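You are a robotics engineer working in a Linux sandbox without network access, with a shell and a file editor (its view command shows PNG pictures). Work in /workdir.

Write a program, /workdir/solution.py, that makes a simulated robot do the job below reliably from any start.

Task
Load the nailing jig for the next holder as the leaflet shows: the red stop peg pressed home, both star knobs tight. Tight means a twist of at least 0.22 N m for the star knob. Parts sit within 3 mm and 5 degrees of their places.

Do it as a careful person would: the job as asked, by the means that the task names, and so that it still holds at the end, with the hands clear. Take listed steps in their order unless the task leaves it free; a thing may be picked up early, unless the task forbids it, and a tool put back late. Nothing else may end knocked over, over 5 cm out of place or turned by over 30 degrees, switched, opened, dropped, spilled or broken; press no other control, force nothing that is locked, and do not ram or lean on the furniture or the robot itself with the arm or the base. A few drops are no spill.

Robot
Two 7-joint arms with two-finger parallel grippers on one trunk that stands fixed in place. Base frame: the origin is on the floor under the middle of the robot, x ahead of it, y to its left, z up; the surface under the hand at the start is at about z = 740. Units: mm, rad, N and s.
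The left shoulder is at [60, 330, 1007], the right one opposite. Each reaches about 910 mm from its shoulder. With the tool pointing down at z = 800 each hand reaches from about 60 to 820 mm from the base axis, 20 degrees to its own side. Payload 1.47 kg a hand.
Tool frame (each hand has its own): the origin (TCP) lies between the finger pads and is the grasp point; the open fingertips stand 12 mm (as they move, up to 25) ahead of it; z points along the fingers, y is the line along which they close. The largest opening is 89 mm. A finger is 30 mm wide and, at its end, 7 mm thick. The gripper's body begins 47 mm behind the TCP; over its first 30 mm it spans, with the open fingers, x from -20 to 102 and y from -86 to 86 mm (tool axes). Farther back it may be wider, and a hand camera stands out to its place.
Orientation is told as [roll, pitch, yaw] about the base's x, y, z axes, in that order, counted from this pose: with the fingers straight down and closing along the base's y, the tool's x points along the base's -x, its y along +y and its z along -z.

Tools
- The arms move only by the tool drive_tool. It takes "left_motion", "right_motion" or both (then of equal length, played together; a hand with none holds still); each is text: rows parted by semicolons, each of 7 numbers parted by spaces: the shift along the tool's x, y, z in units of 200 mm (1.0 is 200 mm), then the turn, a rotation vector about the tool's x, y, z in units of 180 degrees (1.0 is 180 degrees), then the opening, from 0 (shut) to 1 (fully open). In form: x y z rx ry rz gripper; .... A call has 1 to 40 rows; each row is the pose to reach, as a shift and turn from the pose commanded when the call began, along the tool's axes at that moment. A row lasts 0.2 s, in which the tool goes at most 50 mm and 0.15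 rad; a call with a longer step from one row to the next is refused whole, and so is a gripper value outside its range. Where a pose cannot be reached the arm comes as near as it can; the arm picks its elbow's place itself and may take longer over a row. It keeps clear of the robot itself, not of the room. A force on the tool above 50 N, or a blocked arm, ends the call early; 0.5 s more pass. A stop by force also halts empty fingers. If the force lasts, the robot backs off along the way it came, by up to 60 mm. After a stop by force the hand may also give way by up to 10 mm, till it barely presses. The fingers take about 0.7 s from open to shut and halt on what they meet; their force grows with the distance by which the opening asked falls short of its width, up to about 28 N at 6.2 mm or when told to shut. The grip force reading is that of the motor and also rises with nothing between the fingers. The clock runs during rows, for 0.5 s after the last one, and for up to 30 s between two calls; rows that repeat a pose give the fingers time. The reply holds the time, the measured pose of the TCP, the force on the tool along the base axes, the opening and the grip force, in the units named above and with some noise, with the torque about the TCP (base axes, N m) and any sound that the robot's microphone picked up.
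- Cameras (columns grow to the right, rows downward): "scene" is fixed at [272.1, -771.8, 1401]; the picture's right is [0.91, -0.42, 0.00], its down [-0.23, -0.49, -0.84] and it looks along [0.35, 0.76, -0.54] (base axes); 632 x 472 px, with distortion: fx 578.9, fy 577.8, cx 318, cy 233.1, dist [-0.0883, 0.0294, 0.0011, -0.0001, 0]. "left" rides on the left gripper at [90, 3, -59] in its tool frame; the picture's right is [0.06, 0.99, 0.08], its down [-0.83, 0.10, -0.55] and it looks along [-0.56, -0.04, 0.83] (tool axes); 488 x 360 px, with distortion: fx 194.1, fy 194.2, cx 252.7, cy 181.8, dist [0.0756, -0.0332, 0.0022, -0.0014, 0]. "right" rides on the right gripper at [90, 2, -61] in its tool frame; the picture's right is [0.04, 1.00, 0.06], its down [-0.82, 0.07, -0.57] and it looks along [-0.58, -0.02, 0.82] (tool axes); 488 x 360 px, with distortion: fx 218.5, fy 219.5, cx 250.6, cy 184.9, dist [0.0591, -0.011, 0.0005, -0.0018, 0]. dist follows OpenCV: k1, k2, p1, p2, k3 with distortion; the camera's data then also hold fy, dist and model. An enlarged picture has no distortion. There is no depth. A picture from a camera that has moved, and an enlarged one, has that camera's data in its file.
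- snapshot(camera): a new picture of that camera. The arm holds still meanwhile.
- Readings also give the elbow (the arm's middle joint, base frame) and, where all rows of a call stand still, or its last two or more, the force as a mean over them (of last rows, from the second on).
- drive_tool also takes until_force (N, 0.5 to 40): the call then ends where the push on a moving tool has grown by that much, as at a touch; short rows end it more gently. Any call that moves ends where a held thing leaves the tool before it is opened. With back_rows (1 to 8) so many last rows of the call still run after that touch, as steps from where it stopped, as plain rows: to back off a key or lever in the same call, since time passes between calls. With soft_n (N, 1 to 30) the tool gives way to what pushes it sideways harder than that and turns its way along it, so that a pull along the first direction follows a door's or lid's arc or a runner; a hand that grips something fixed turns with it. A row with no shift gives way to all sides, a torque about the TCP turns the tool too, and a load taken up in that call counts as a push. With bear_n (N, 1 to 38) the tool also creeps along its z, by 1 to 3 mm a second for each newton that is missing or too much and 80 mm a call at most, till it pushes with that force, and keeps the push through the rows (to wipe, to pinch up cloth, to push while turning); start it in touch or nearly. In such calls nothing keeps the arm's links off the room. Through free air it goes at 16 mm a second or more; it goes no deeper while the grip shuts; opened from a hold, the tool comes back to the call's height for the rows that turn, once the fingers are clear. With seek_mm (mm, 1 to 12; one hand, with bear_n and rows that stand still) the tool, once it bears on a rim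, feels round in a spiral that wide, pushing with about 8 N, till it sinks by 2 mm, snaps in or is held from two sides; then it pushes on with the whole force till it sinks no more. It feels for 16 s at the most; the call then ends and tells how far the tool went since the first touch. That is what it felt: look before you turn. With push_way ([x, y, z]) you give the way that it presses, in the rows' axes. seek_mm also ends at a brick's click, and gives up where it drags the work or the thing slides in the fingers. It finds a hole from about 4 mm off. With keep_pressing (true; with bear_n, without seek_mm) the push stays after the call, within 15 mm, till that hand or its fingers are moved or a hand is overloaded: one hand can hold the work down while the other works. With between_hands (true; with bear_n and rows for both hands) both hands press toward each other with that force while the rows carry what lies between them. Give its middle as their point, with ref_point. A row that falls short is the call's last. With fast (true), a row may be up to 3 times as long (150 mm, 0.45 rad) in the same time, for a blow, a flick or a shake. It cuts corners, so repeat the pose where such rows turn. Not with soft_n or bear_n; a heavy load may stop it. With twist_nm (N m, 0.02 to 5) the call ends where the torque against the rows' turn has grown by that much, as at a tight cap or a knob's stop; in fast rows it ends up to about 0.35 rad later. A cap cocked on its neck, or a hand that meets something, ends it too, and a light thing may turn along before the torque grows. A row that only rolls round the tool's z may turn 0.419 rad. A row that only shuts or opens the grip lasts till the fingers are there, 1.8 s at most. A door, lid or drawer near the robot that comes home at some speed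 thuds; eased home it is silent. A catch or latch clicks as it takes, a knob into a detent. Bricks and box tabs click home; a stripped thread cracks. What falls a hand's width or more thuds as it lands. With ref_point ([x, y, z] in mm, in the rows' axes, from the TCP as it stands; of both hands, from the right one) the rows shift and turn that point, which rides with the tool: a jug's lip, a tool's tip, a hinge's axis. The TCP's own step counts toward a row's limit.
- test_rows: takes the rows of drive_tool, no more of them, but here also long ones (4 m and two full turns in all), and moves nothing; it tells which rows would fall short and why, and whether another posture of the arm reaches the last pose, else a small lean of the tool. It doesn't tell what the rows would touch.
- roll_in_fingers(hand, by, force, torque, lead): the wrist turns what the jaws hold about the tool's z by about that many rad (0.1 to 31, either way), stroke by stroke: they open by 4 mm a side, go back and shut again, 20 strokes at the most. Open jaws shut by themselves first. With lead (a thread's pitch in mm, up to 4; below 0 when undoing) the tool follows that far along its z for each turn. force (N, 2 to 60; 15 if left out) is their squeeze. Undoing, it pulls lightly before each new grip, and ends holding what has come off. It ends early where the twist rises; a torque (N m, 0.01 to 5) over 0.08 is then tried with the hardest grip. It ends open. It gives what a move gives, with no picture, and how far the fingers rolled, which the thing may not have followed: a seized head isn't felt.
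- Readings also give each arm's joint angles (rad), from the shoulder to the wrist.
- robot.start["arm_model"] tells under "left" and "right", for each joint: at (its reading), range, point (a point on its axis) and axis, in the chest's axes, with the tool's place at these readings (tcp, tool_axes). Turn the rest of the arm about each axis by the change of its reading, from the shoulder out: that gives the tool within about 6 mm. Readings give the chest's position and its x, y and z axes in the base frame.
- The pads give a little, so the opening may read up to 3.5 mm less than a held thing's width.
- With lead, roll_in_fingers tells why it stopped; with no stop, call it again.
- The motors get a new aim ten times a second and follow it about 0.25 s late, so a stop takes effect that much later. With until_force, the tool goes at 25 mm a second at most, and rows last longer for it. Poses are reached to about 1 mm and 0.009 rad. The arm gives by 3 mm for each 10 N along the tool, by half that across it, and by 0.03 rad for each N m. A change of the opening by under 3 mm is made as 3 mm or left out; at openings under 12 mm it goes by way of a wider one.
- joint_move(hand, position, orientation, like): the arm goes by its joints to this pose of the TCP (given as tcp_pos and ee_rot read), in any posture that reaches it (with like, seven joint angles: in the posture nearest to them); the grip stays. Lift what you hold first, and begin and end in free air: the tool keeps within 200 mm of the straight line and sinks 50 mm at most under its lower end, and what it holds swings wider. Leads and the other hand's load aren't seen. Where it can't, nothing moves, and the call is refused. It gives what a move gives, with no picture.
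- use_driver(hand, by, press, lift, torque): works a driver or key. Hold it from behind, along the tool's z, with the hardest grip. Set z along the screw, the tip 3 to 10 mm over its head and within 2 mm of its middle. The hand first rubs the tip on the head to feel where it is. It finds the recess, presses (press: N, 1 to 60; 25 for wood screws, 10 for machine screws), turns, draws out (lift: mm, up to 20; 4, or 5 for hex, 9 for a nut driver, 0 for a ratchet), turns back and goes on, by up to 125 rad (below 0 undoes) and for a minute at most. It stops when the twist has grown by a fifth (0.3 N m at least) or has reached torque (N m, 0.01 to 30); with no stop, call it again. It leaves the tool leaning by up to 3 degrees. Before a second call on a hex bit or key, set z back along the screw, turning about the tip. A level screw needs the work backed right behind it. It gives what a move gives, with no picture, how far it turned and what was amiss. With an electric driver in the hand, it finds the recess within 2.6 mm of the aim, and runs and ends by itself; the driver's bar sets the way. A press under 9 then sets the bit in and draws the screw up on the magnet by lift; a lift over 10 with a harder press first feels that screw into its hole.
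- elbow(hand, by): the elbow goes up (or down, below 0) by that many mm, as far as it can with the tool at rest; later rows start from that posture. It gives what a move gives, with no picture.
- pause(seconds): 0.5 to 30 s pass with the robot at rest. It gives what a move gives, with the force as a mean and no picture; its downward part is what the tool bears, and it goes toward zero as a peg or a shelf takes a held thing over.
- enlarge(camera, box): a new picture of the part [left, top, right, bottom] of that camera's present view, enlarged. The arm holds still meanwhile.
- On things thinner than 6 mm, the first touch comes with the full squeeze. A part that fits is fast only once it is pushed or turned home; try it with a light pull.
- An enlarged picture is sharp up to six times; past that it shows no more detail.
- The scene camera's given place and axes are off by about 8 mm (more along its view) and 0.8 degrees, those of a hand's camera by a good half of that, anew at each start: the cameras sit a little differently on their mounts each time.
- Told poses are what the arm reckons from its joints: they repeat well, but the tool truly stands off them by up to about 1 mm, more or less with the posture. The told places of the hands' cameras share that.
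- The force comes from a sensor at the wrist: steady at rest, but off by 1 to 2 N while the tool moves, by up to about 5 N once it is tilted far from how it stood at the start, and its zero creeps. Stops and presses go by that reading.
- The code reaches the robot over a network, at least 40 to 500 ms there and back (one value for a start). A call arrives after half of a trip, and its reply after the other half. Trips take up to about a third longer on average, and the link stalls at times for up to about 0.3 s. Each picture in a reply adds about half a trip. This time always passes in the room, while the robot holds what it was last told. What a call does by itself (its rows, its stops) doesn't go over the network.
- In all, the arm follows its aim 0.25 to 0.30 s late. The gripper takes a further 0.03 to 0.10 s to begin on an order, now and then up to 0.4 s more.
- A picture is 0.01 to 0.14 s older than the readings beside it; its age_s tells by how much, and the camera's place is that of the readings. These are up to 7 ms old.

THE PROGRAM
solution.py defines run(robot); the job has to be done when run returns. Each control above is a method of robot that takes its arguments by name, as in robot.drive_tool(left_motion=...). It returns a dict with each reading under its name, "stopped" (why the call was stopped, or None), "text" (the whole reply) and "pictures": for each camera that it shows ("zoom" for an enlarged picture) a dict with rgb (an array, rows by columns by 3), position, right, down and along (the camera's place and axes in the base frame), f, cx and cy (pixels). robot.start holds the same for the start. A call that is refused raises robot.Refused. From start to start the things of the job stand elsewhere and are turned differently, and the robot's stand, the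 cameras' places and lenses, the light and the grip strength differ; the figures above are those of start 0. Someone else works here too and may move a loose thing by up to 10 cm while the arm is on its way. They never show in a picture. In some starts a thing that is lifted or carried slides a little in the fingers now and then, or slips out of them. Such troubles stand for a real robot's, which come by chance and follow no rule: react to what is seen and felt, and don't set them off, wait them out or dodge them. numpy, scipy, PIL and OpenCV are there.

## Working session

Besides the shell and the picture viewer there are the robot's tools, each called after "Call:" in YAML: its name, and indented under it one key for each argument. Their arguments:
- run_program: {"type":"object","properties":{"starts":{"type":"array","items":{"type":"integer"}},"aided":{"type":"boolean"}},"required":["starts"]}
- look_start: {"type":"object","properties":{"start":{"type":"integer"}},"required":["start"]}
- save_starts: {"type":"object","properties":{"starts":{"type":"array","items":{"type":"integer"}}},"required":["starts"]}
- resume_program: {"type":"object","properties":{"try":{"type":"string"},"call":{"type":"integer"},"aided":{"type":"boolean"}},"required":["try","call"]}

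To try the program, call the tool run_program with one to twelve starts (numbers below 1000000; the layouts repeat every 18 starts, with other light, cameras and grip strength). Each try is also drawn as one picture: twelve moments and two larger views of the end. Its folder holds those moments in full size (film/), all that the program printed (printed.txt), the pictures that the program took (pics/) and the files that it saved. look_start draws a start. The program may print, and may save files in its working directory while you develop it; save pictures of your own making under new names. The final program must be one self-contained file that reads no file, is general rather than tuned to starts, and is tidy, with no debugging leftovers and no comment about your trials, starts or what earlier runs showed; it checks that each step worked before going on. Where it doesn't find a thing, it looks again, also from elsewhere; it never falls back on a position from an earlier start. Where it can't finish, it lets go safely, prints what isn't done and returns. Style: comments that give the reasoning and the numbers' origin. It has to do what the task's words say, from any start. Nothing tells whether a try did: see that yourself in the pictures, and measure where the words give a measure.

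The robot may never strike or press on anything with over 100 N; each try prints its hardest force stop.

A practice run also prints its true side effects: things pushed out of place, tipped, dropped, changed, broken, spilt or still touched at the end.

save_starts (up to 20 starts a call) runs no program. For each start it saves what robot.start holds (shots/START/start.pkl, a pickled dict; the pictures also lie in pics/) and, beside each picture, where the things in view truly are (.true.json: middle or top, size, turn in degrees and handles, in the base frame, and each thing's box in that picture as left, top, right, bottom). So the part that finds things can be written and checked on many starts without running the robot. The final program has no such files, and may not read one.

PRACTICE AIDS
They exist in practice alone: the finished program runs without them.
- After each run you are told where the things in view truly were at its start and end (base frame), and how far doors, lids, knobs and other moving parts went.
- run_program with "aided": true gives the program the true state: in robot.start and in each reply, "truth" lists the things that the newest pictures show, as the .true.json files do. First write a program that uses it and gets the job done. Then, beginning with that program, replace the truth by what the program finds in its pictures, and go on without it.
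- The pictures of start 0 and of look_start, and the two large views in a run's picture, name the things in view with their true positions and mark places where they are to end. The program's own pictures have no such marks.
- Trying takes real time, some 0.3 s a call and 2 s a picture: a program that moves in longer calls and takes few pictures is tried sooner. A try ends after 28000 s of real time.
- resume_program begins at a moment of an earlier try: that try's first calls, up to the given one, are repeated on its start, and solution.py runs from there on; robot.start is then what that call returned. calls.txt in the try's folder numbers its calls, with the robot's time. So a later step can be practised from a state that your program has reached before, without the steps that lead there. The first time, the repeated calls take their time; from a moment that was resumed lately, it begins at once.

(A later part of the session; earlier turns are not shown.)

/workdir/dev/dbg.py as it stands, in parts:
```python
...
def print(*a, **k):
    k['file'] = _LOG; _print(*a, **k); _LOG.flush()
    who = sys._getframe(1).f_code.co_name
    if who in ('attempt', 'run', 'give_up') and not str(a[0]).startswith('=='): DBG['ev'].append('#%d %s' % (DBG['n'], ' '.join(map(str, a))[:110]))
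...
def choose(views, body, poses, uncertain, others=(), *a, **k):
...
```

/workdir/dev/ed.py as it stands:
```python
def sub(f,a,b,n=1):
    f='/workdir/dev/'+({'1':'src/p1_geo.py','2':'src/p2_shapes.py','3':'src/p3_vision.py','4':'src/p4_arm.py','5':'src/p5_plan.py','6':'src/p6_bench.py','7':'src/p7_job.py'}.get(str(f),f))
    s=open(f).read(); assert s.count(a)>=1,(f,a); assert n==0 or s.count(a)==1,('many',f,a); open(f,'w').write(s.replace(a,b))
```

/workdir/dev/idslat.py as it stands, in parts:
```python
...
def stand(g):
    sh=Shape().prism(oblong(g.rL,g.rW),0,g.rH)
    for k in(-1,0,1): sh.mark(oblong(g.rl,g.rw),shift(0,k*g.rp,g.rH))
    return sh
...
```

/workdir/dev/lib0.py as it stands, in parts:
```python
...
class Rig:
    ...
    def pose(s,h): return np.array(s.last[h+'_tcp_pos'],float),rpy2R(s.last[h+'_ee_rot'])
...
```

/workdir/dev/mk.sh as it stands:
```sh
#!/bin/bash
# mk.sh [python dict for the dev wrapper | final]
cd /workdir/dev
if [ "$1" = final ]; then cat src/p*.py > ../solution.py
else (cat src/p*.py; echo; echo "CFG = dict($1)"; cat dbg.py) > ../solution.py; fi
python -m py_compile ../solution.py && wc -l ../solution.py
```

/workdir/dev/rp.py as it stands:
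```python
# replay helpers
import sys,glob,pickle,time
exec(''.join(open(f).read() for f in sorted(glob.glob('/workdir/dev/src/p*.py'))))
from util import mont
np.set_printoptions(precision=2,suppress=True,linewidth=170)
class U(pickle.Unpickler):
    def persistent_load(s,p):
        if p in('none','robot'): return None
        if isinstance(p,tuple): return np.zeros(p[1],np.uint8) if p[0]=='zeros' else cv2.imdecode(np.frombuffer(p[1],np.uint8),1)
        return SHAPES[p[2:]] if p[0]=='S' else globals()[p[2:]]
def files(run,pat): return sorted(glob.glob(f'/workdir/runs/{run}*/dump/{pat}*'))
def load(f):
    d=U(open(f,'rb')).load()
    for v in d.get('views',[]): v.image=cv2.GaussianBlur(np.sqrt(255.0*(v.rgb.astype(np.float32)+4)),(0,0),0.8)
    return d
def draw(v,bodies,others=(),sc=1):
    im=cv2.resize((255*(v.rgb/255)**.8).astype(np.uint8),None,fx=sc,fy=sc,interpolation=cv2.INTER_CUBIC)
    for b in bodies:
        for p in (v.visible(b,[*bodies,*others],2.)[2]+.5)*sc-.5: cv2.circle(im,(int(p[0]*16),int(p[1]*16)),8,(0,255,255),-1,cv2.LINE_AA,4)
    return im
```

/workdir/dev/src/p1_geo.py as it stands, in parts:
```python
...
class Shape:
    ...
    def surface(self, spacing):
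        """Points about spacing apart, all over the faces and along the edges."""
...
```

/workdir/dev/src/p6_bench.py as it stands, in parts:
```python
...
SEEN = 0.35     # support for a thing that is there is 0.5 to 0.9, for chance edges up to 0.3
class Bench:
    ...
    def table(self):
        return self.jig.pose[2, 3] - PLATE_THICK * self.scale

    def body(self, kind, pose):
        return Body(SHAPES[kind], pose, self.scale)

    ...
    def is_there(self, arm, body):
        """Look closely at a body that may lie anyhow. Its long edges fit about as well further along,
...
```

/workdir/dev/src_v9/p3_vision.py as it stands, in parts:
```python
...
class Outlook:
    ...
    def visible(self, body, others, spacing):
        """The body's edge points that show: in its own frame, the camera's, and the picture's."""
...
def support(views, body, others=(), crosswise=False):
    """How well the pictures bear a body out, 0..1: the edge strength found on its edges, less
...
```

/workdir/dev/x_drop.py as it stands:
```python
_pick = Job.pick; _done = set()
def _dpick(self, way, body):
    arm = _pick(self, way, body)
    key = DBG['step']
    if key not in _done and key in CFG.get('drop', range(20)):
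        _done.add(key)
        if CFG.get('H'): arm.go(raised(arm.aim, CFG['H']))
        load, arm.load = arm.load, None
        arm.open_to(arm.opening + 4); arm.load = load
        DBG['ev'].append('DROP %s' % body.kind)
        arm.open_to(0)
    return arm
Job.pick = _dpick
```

View /workdir/dev/a.png

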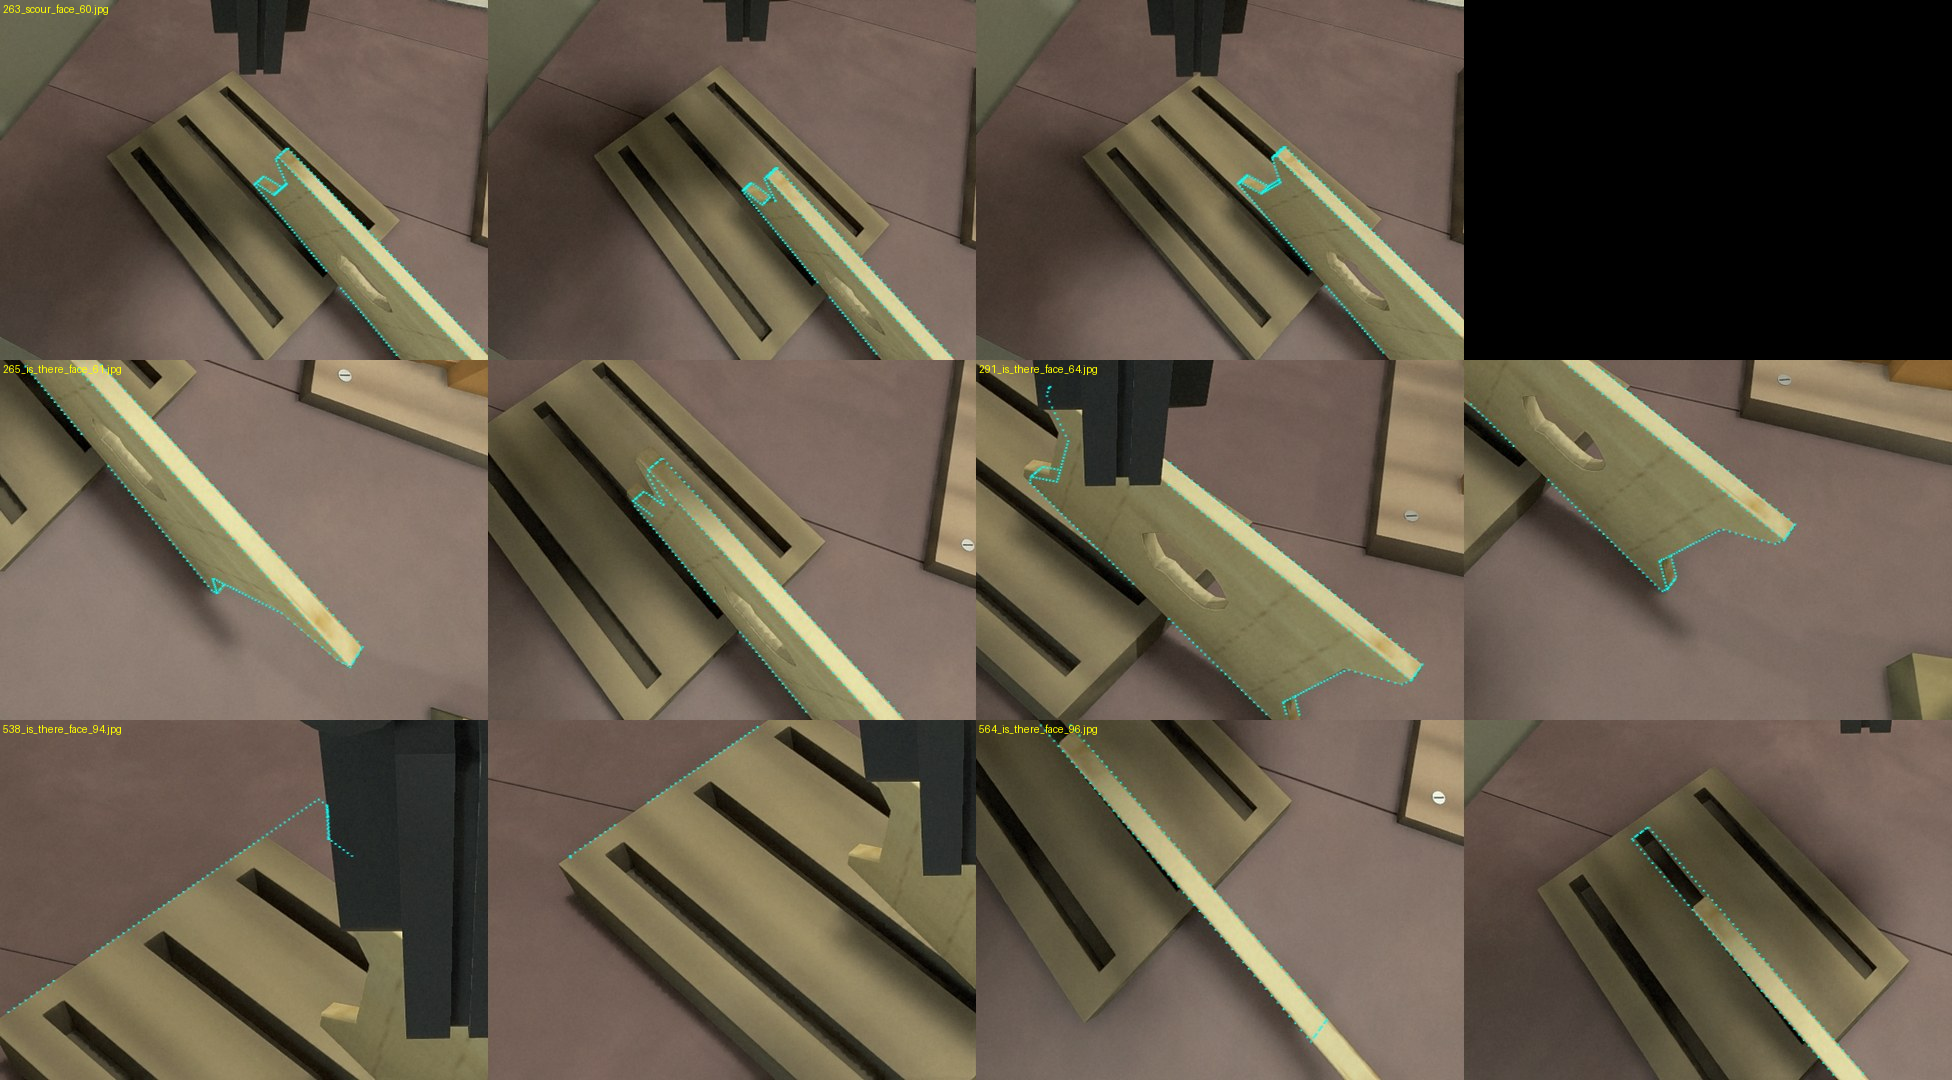

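```bash
cd /workdir/dev && cat > t2.py <<'E'
from rp import *
import os
for r in sorted(glob.glob('/workdir/runs/04[0-3]_start*')):
    rel=sorted(glob.glob(r+'/dump/*relief*'))
    for f in sorted(glob.glob(r+'/dump/*is_there*')):
        g=[x for x in rel if x<f][-1]
        d=load(f); R=load(g); b=d['body']; V=d['views']; O=d['others']
        arms={a.side:a for a in V[0].tools}
        for v in R['views']:
            v.tools={arms[a.side]:t for a,t in v.tools.items()}; v.arm=arms[v.arm.side]; v.stand=(v.arm,*v.stand[1:])
            for s in [v.fingers,*v.screens]: s.arm=arms[s.arm.side]
        out=''
        for extra in ([],R['views'][1:4]):
            for v in V+extra: v.slack=np.eye(4)
            s=choose(V+extra,b,d['poses'],d['uncertain'],O)
            shown=sum(len(v.visible(b,O,1.5)[0]) for v in V)/max(1,sum(len(v.visible(b,[],1.5)[0]) for v in V))
            e=support(V+extra,b,O,True)
            out+=' | %s %.2f ends %.2f/%.2f shown %.2f %s sunk %.1f'%('OK' if s>.45 and e>.28 else '--',s,e,support(V,b,O,True),shown,b.pose[:3,3].round(1),R['job'].table-b.surface(3.)[:,2].min())
        print(r[-11:],os.path.basename(f)[:3],b.kind,out,flush=True)
E
python t2.py
```

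```text
040_start81 198 side  | OK 0.77 ends 0.53/0.53 shown 0.84 [752.7 150.6 748.7] sunk 0.2 | OK 0.68 ends 0.54/0.54 shown 0.84 [752.9 150.4 748.1] sunk 0.0
040_start81 233 side  | OK 0.75 ends 0.46/0.46 shown 0.92 [784.6 319.  744.9] sunk 4.1 | OK 0.69 ends 0.48/0.47 shown 0.92 [784.4 318.8 745.3] sunk 3.2
040_start81 246 side  | OK 0.78 ends 0.43/0.43 shown 0.92 [784.4 318.8 744.8] sunk 4.0 | OK 0.67 ends 0.45/0.42 shown 0.92 [784.3 318.7 745.1] sunk 3.4
040_start81 259 side  | OK 0.81 ends 0.53/0.53 shown 0.92 [783.8 318.5 746. ] sunk 2.1 | OK 0.67 ends 0.49/0.48 shown 0.92 [784.3 318.9 745. ] sunk 3.5
040_start81 279 side  | OK 0.80 ends 0.53/0.53 shown 0.92 [783.9 318.6 746.3] sunk 2.1 | OK 0.70 ends 0.50/0.46 shown 0.92 [784.3 318.9 745.4] sunk 3.1
041_start81 198 side  | -- 0.43 ends 0.38/0.38 shown 0.78 [751.3 148.1 749.8] sunk 0.1 | -- 0.34 ends 0.29/0.30 shown 0.78 [751.1 147.8 750. ] sunk -1.7
041_start81 211 side  | OK 0.73 ends 0.55/0.55 shown 0.79 [752.1 150.3 748.2] sunk -0.3 | OK 0.67 ends 0.56/0.57 shown 0.79 [752.2 150.4 748. ] sunk -0.2
041_start81 246 side  | OK 0.77 ends 0.43/0.43 shown 0.92 [784.7 319.5 744.6] sunk 4.3 | OK 0.69 ends 0.48/0.44 shown 0.92 [784.5 319.2 745.1] sunk 3.4
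041_start81 261 side  | OK 0.78 ends 0.47/0.47 shown 0.92 [784.8 319.3 744.7] sunk 4.2 | OK 0.69 ends 0.47/0.48 shown 0.92 [784.7 319.2 745. ] sunk 3.5
041_start81 276 side  | OK 0.77 ends 0.46/0.46 shown 0.92 [785.  319.3 744.9] sunk 4.1 | OK 0.68 ends 0.45/0.49 shown 0.92 [784.8 319.1 745.3] sunk 3.2
041_start81 291 side  | OK 0.76 ends 0.41/0.41 shown 0.92 [785.  319.5 744.5] sunk 4.5 | OK 0.69 ends 0.46/0.43 shown 0.92 [784.7 319.2 745.1] sunk 3.4
041_start81 306 side  | OK 0.77 ends 0.44/0.44 shown 0.92 [785.  319.3 744.9] sunk 4.0 | OK 0.69 ends 0.45/0.46 shown 0.92 [784.8 319.1 745.2] sunk 3.3
042_start81 187 side  | OK 0.73 ends 0.51/0.51 shown 0.81 [752.1 150.3 748.8] sunk -0.2 | OK 0.66 ends 0.58/0.53 shown 0.81 [752.3 150.3 748.4] sunk 0.1
042_start81 222 side  | OK 0.78 ends 0.44/0.44 shown 0.92 [785.  318.6 744.7] sunk 4.1 | OK 0.71 ends 0.49/0.46 shown 0.92 [784.7 318.4 745.2] sunk 3.3
043_start82 150 side  | OK 0.76 ends 0.41/0.41 shown 1.00 [573.2 303.7 770.8] sunk -24.8 | OK 0.69 ends 0.49/0.43 shown 1.00 [573.5 303.9 769.4] sunk -23.1
043_start82 253 face  | OK 0.78 ends 0.39/0.39 shown 0.90 [626.4 374.3 802.5] sunk -19.8 | OK 0.81 ends 0.52/0.39 shown 0.90 [626.4 374.1 802.5] sunk -19.8
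043_start82 314 face  | OK 0.84 ends 0.49/0.49 shown 0.65 [648.7 327.2 787.4] sunk -5.3 | OK 0.89 ends 0.72/0.52 shown 0.65 [648.5 326.9 787.8] sunk -5.6
043_start83 166 side  | OK 0.87 ends 0.48/0.48 shown 0.62 [599.2 244.3 767.5] sunk -3.3 | OK 0.83 ends 0.58/0.32 shown 0.62 [598.3 243.8 769.4] sunk -6.0
043_start83 265 face  | -- 0.78 ends 0.17/0.17 shown 0.96 [519.9 177.1 790.9] sunk 9.0 | OK 0.72 ends 0.45/0.11 shown 1.00 [520.1 180.3 796.8] sunk 2.0
043_start83 278 face  | -- 0.43 ends 0.06/0.06 shown 1.00 [517.9 195.3 800.4] sunk -15.3 | -- 0.39 ends 0.07/0.13 shown 1.00 [522.9 204.9 803.2] sunk -27.0
043_start83 291 face  | OK 0.74 ends 0.42/0.42 shown 0.96 [523.7 178.7 790.8] sunk 8.3 | OK 0.75 ends 0.53/0.43 shown 1.00 [520.6 180.4 797.5] sunk 1.0
043_start83 329 face  | -- 0.30 ends 0.05/0.05 shown 0.98 [529.  255.9 772.7] sunk -17.5 | -- 0.46 ends 0.10/0.11 shown 0.97 [524.1 247.7 774.5] sunk -19.1
043_start83 353 face  | -- 0.37 ends 0.27/0.27 shown 1.00 [521.3 176.9 802. ] sunk 5.2 | -- 0.35 ends 0.22/0.27 shown 1.00 [521.4 177.6 801.5] sunk 5.2
043_start83 377 face  | OK 0.66 ends 0.38/0.38 shown 0.97 [522.3 182.4 791.7] sunk 6.6 | OK 0.74 ends 0.53/0.42 shown 1.00 [519.5 181.  797.2] sunk 1.4
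043_start83 379 face  | -- 0.57 ends 0.04/0.04 shown 1.00 [362.7  18.6 765.3] sunk -16.6 | -- 0.48 ends 0.04/0.01 shown 1.00 [363.3  20.1 761.3] sunk -14.2
043_start83 470 face  | -- 0.22 ends 0.14/0.14 shown 1.00 [ 619.  -548.4  772.8] sunk -30.9 | -- 0.27 ends 0.18/0.15 shown 1.00 [ 618.8 -548.2  773.3] sunk -31.6
043_start83 483 face  | -- 0.24 ends 0.17/0.17 shown 1.00 [ 437.6 -537.6  781.5] sunk -40.0 | -- 0.28 ends 0.14/0.08 shown 1.00 [ 443.5 -542.6  775.3] sunk -33.8
043_start83 496 face  | -- 0.22 ends 0.02/0.02 shown 1.00 [ 709.2 -550.4  775.1] sunk -33.0 | -- 0.31 ends 0.12/0.01 shown 1.00 [ 709.  -550.3  775.3] sunk -33.1
043_start83 510 face  | -- 0.73 ends 0.12/0.12 shown 0.98 [524.5 187.7 796.4] sunk 2.6 | OK 0.68 ends 0.51/0.37 shown 1.00 [519.9 180.1 797.8] sunk 1.0
043_start83 523 face  | -- 0.47 ends 0.02/0.02 shown 1.00 [519.7 192.5 798.5] sunk -21.7 | -- 0.45 ends 0.08/0.06 shown 1.00 [519.9 192.9 799.8] sunk -23.5
043_start83 536 face  | OK 0.75 ends 0.43/0.43 shown 0.96 [523.7 178.5 790.5] sunk 8.7 | OK 0.75 ends 0.58/0.50 shown 1.00 [520.3 180.4 798.1] sunk 0.4
043_start83 538 face  | OK 0.72 ends 0.29/0.29 shown 0.28 [598.5 299.6 749.9] sunk -7.6 | -- 0.59 ends 0.16/0.29 shown 0.28 [597.8 299.7 749.7] sunk -7.6
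043_start83 564 face  | -- 0.68 ends 0.22/0.22 shown 1.00 [535.1 210.3 806.4] sunk -6.8 | -- 0.51 ends 0.11/0.21 shown 1.00 [535.6 211.4 804.4] sunk -6.1
043_start83 602 face  | OK 0.74 ends 0.35/0.35 shown 0.96 [523.3 178.6 790.8] sunk 8.5 | OK 0.75 ends 0.57/0.45 shown 1.00 [520.  180.5 798. ] sunk 0.9
043_start83 648 face  | -- 0.41 ends 0.01/0.01 shown 0.92 [506.4 157.5 786.8] sunk -2.0 | -- 0.48 ends 0.04/0.03 shown 0.90 [505.4 153.5 791.9] sunk -12.7
043_start83 661 face  | OK 0.64 ends 0.42/0.42 shown 1.00 [519.2 181.1 797.2] sunk 1.4 | OK 0.72 ends 0.53/0.43 shown 1.00 [519.2 181.1 797.3] sunk 1.4
043_start84 151 side  | OK 0.79 ends 0.43/0.43 shown 0.75 [650.1 250.7 760.5] sunk -20.2 | OK 0.73 ends 0.49/0.43 shown 0.96 [649.9 250.7 761. ] sunk -20.1
043_start84 190 side  | OK 0.72 ends 0.51/0.51 shown 1.00 [685.7 250.6 751.2] sunk 1.4 | OK 0.76 ends 0.75/0.43 shown 1.00 [685.7 250.6 751.2] sunk 0.9
043_start84 223 side  | OK 0.67 ends 0.29/0.29 shown 0.47 [690.7 251.1 744.1] sunk -3.7 | OK 0.59 ends 0.61/0.45 shown 0.96 [693.2 251.5 749.9] sunk 0.0
043_start84 246 side  | -- 0.68 ends 0.28/0.28 shown 0.44 [683.8 250.2 752.5] sunk -13.5 | OK 0.74 ends 0.69/0.49 shown 1.00 [689.  251.3 751.4] sunk 0.2
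043_start84 261 side  | OK 0.73 ends 0.42/0.42 shown 1.00 [688.9 251.1 751.1] sunk 0.8 | OK 0.75 ends 0.71/0.42 shown 1.00 [688.9 251.1 751.2] sunk 0.4
043_start84 283 side  | OK 0.72 ends 0.34/0.34 shown 0.83 [701.9 256.9 739.7] sunk 1.6 | OK 0.69 ends 0.54/0.31 shown 0.83 [702.1 256.4 739.3] sunk 0.4
043_start84 285 side  | -- 0.29 ends 0.02/0.02 shown 1.00 [569.6 343.9 776. ] sunk -12.7 | -- 0.32 ends 0.31/0.01 shown 0.99 [569.6 343.1 777.2] sunk -14.6
043_start84 298 side  | OK 0.75 ends 0.37/0.37 shown 0.85 [702.3 256.8 739.6] sunk 1.6 | OK 0.67 ends 0.56/0.38 shown 0.85 [702.6 256.9 738.6] sunk 1.8
043_start84 321 side  | OK 0.82 ends 0.38/0.38 shown 1.00 [711.6 237.7 740.3] sunk -0.9 | OK 0.67 ends 0.57/0.36 shown 1.00 [711.9 238.6 739. ] sunk 1.2
043_start85 179 side  | OK 0.64 ends 0.37/0.37 shown 0.72 [687.2 238.3 779. ] sunk 10.0 | OK 0.70 ends 0.39/0.23 shown 0.73 [686.8 237.7 780.2] sunk 9.6
043_start85 192 side  | OK 0.67 ends 0.33/0.33 shown 0.66 [682.5 239.3 782.1] sunk -9.5 | OK 0.72 ends 0.41/0.37 shown 0.65 [683.3 239.9 781.1] sunk -9.2
043_start85 235 side  | OK 0.74 ends 0.44/0.44 shown 0.45 [732.1 256.6 747.4] sunk 0.7 | OK 0.78 ends 0.59/0.40 shown 0.45 [732.1 256.6 747.5] sunk 0.6
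043_start85 269 side  | OK 0.81 ends 0.58/0.58 shown 0.81 [724.3 301.7 746.9] sunk 0.9 | OK 0.78 ends 0.61/0.58 shown 0.81 [724.1 301.5 747.3] sunk 0.4
043_start85 294 side  | OK 0.72 ends 0.54/0.54 shown 0.87 [710.5 327.8 748.1] sunk -0.0 | OK 0.76 ends 0.61/0.52 shown 0.87 [710.3 327.6 748.4] sunk -0.7
043_start85 320 side  | OK 0.75 ends 0.58/0.58 shown 0.89 [719.9 317.  747.6] sunk 0.2 | OK 0.78 ends 0.62/0.55 shown 0.89 [720.4 317.4 746.5] sunk 1.5
043_start85 416 face  | OK 0.72 ends 0.57/0.57 shown 0.74 [604.6 188.9 802.5] sunk -7.6 | OK 0.82 ends 0.71/0.61 shown 0.74 [604.6 188.8 802.2] sunk -7.3
043_start86 163 side  | -- 0.54 ends 0.14/0.14 shown 0.99 [557.7 317.4 785.4] sunk 6.7 | -- 0.52 ends 0.19/0.25 shown 0.96 [557.9 334.2 785.6] sunk 6.0
043_start86 176 side  | -- 0.93 ends 0.04/0.04 shown 0.49 [663.1 147.  753.4] sunk 1.9 | -- 0.59 ends -0.01/-0.01 shown 0.32 [663.1 146.8 753.1] sunk 2.4
043_start86 260 face  | OK 0.76 ends 0.55/0.55 shown 1.00 [566.8 279.2 775.4] sunk -21.0 | OK 0.73 ends 0.61/0.50 shown 1.00 [566.8 279.3 774.8] sunk -22.1
043_start87 151 side  | -- 0.37 ends 0.14/0.14 shown 0.81 [618.4 269.6 797.3] sunk -26.0 | -- 0.39 ends 0.13/0.11 shown 0.81 [618.3 270.  796.7] sunk -27.0
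043_start87 257 face  | OK 0.84 ends 0.46/0.46 shown 0.76 [648.7 278.8 801. ] sunk -5.2 | OK 0.84 ends 0.66/0.49 shown 0.77 [648.7 278.7 801.1] sunk -5.5
043_start88 127 side  | OK 0.85 ends 0.34/0.34 shown 0.60 [661.6 270.9 770.4] sunk -1.5 | OK 0.81 ends 0.50/0.47 shown 0.62 [659.8 271.1 775.8] sunk -7.0
043_start88 194 side  | -- 0.51 ends 0.10/0.10 shown 1.00 [687.5 273.9 777.4] sunk -31.3 | -- 0.36 ends 0.08/0.05 shown 0.97 [682.2 258.2 784.1] sunk -15.7
043_start88 207 side  | OK 0.82 ends 0.45/0.45 shown 0.64 [698.  257.2 771.1] sunk 2.7 | OK 0.81 ends 0.59/0.47 shown 0.63 [696.7 254.9 776. ] sunk -7.6
043_start88 233 side  | -- 0.42 ends 0.16/0.16 shown 1.00 [685.4 264.2 781.7] sunk -34.9 | -- 0.36 ends 0.08/0.03 shown 1.00 [689.6 259.4 770.2] sunk -21.6
043_start88 246 side  | -- 0.38 ends 0.05/0.05 shown 1.00 [682.4 264.5 777.3] sunk -30.0 | -- 0.30 ends 0.09/0.05 shown 0.89 [685.4 266.9 783. ] sunk -9.9
043_start88 259 side  | -- 0.57 ends 0.21/0.21 shown 0.61 [696.1 234.5 764.2] sunk 5.9 | -- 0.53 ends 0.23/0.21 shown 0.62 [694.6 233.5 766.5] sunk 3.0
043_start88 260 side  | -- 0.75 ends -0.00/-0.00 shown 0.17 [747.7  51.2 749. ] sunk -1.3 | -- 0.80 ends 0.06/-0.00 shown 0.18 [747.7  51.2 749. ] sunk -1.2
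043_start88 333 face  | OK 0.83 ends 0.49/0.49 shown 0.75 [751.7 261.9 798.1] sunk -9.2 | OK 0.81 ends 0.51/0.37 shown 0.74 [752.7 262.8 796.7] sunk -6.2
043_start89 155 side  | OK 0.69 ends 0.52/0.52 shown 1.00 [849.9 245.1 743.7] sunk -1.0 | OK 0.67 ends 0.61/0.56 shown 1.00 [850.8 245.  742.4] sunk 0.7
043_start89 181 side  | OK 0.64 ends 0.48/0.48 shown 1.00 [851.6 245.1 740.6] sunk 3.9 | OK 0.67 ends 0.55/0.44 shown 1.00 [850.6 245.  742. ] sunk 2.2
043_start89 196 side  | OK 0.66 ends 0.49/0.49 shown 1.00 [850.6 244.9 742.3] sunk 1.8 | OK 0.67 ends 0.57/0.49 shown 1.00 [850.5 244.9 742.5] sunk 1.6
043_start89 211 side  | OK 0.66 ends 0.44/0.44 shown 1.00 [849.5 245.  744. ] sunk -0.1 | OK 0.67 ends 0.56/0.48 shown 1.00 [850.6 245.  742.5] sunk 1.6
043_start89 226 side  | OK 0.67 ends 0.45/0.45 shown 1.00 [850.2 244.9 743.5] sunk 0.6 | OK 0.68 ends 0.58/0.47 shown 1.00 [850.4 244.9 743.2] sunk 0.9
043_start89 241 side  | OK 0.65 ends 0.47/0.47 shown 1.00 [850.4 245.  742.5] sunk 1.8 | OK 0.67 ends 0.53/0.45 shown 1.00 [849.9 245.  743.2] sunk 0.8
043_start89 256 side  | OK 0.68 ends 0.46/0.46 shown 1.00 [849.2 245.2 744.5] sunk -0.6 | OK 0.68 ends 0.56/0.46 shown 1.00 [849.7 245.2 743.7] sunk 0.1
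043_start90 166 side  | -- 0.29 ends 0.04/0.04 shown 0.99 [591.3 263.6 783.4] sunk -18.7 | -- 0.28 ends 0.07/0.01 shown 1.00 [591.1 264.7 783.2] sunk -19.7
043_start90 179 side  | OK 0.76 ends 0.38/0.38 shown 0.64 [613.1 277.8 777.5] sunk -7.9 | OK 0.77 ends 0.41/0.34 shown 0.64 [614.3 278.  777.3] sunk -7.7
043_start90 291 face  | OK 0.77 ends 0.42/0.42 shown 0.65 [657.7 285.6 790. ] sunk -8.3 | OK 0.79 ends 0.50/0.42 shown 0.65 [658.6 286.1 789.6] sunk -8.6
043_start90 368 face  | OK 0.80 ends 0.49/0.49 shown 1.00 [ 511.3 -239.9  741.4] sunk 2.4 | OK 0.69 ends 0.60/0.38 shown 1.00 [ 510.1 -240.   741.7] sunk 2.1
043_start91 079 core  | OK 0.76 ends 0.79/0.79 shown 1.00 [ 534.6 -210.5  743.4] sunk -0.5 | OK 0.68 ends 0.80/0.77 shown 1.00 [ 534.8 -210.5  743.3] sunk -0.6
043_start91 107 core  | OK 0.76 ends 0.78/0.78 shown 1.00 [ 532.8 -208.8  743.4] sunk -0.5 | OK 0.66 ends 0.79/0.77 shown 1.00 [ 532.9 -208.8  743.3] sunk -0.6
043_start91 208 side  | -- 0.79 ends 0.28/0.28 shown 0.64 [592.5 300.  776. ] sunk -7.4 | OK 0.78 ends 0.38/0.33 shown 0.64 [593.2 300.2 776. ] sunk -7.6
043_start91 221 side  | -- 0.45 ends 0.08/0.08 shown 0.79 [619.2 302.8 776.6] sunk -1.3 | -- 0.38 ends 0.04/0.06 shown 0.81 [618.5 301.9 777.9] sunk -1.1
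043_start91 234 side  | OK 0.84 ends 0.44/0.44 shown 0.60 [596.3 301.4 773.2] sunk -4.6 | OK 0.82 ends 0.41/0.31 shown 0.61 [595.8 301.  773.8] sunk -5.0
043_start91 334 face  | OK 0.74 ends 0.51/0.51 shown 0.78 [542.8 210.7 767.1] sunk -16.8 | OK 0.73 ends 0.58/0.50 shown 0.78 [542.8 210.7 767.1] sunk -17.1
043_start92 151 side  | OK 0.82 ends 0.38/0.38 shown 0.64 [579.7 295.7 776.3] sunk -7.6 | OK 0.77 ends 0.40/0.33 shown 0.64 [579.9 295.6 776.2] sunk -7.6
043_start92 273 face  | OK 0.81 ends 0.44/0.44 shown 0.66 [618.9 297.2 785.8] sunk -2.8 | OK 0.84 ends 0.58/0.38 shown 0.66 [618.8 296.8 787.7] sunk -4.9
043_start92 346 face  | OK 0.72 ends 0.49/0.49 shown 1.00 [ 508.7 -253.2  746.3] sunk -3.4 | OK 0.67 ends 0.58/0.46 shown 1.00 [ 509.  -253.4  745.6] sunk -2.8
043_start93 150 side  | OK 0.75 ends 0.76/0.76 shown 0.60 [723.7 299.4 739.2] sunk -0.4 | OK 0.81 ends 0.74/0.73 shown 0.61 [723.8 299.4 739. ] sunk -0.2
043_start93 184 side  | OK 0.56 ends 0.42/0.42 shown 0.92 [728.6 329.1 739.5] sunk -0.4 | OK 0.64 ends 0.61/0.46 shown 0.92 [728.7 329.2 739.1] sunk -0.2
043_start93 207 side  | OK 0.72 ends 0.50/0.50 shown 0.87 [730.4 359.7 738.6] sunk 0.1 | OK 0.70 ends 0.63/0.47 shown 0.87 [730.4 359.7 738.6] sunk 0.5
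043_start93 230 side  | OK 0.78 ends 0.48/0.48 shown 0.89 [729.9 390.7 738.6] sunk 0.5 | OK 0.71 ends 0.52/0.46 shown 0.89 [729.9 390.5 738.7] sunk 0.6
043_start93 320 face  | OK 0.72 ends 0.55/0.55 shown 1.00 [645.7 255.6 792.2] sunk -17.7 | OK 0.78 ends 0.63/0.59 shown 1.00 [645.6 255.6 792.8] sunk -18.2
043_start93 357 face  | OK 0.75 ends 0.63/0.63 shown 1.00 [665.4 254.2 761.6] sunk -22.1 | OK 0.74 ends 0.63/0.64 shown 1.00 [665.4 254.2 761.7] sunk -22.3
```

```bash
cd /workdir/dev && python - <<'E'
from ed import sub
sub(6,'def is_there(self, arm, body):','def is_there(self, arm, body, aside):')
sub(6,'''        score, ends = choose(views, body, poses, body.play, others), support(views, body, others, crosswise=True)
        # One view leaves its distance open by some mm, but it cannot lie in the table.
''','''        score = choose(views + aside, body, poses, body.play, others)
        ends = support(views + aside, body, others, crosswise=True)
        # The views leave its distance open by some mm, but it cannot lie in the table.
''')
sub(6,'ends > SEEN - 0.07','ends > SEEN - 0.05')
sub(6,'self.is_there(arm, body)','self.is_there(arm, body, views[1:4])')
E
./mk.sh "extra=open('/workdir/dev/x_drop.py').read(), drop=[2,3,4], H=70, until=5"
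```

```text
2222 ../solution.py
```

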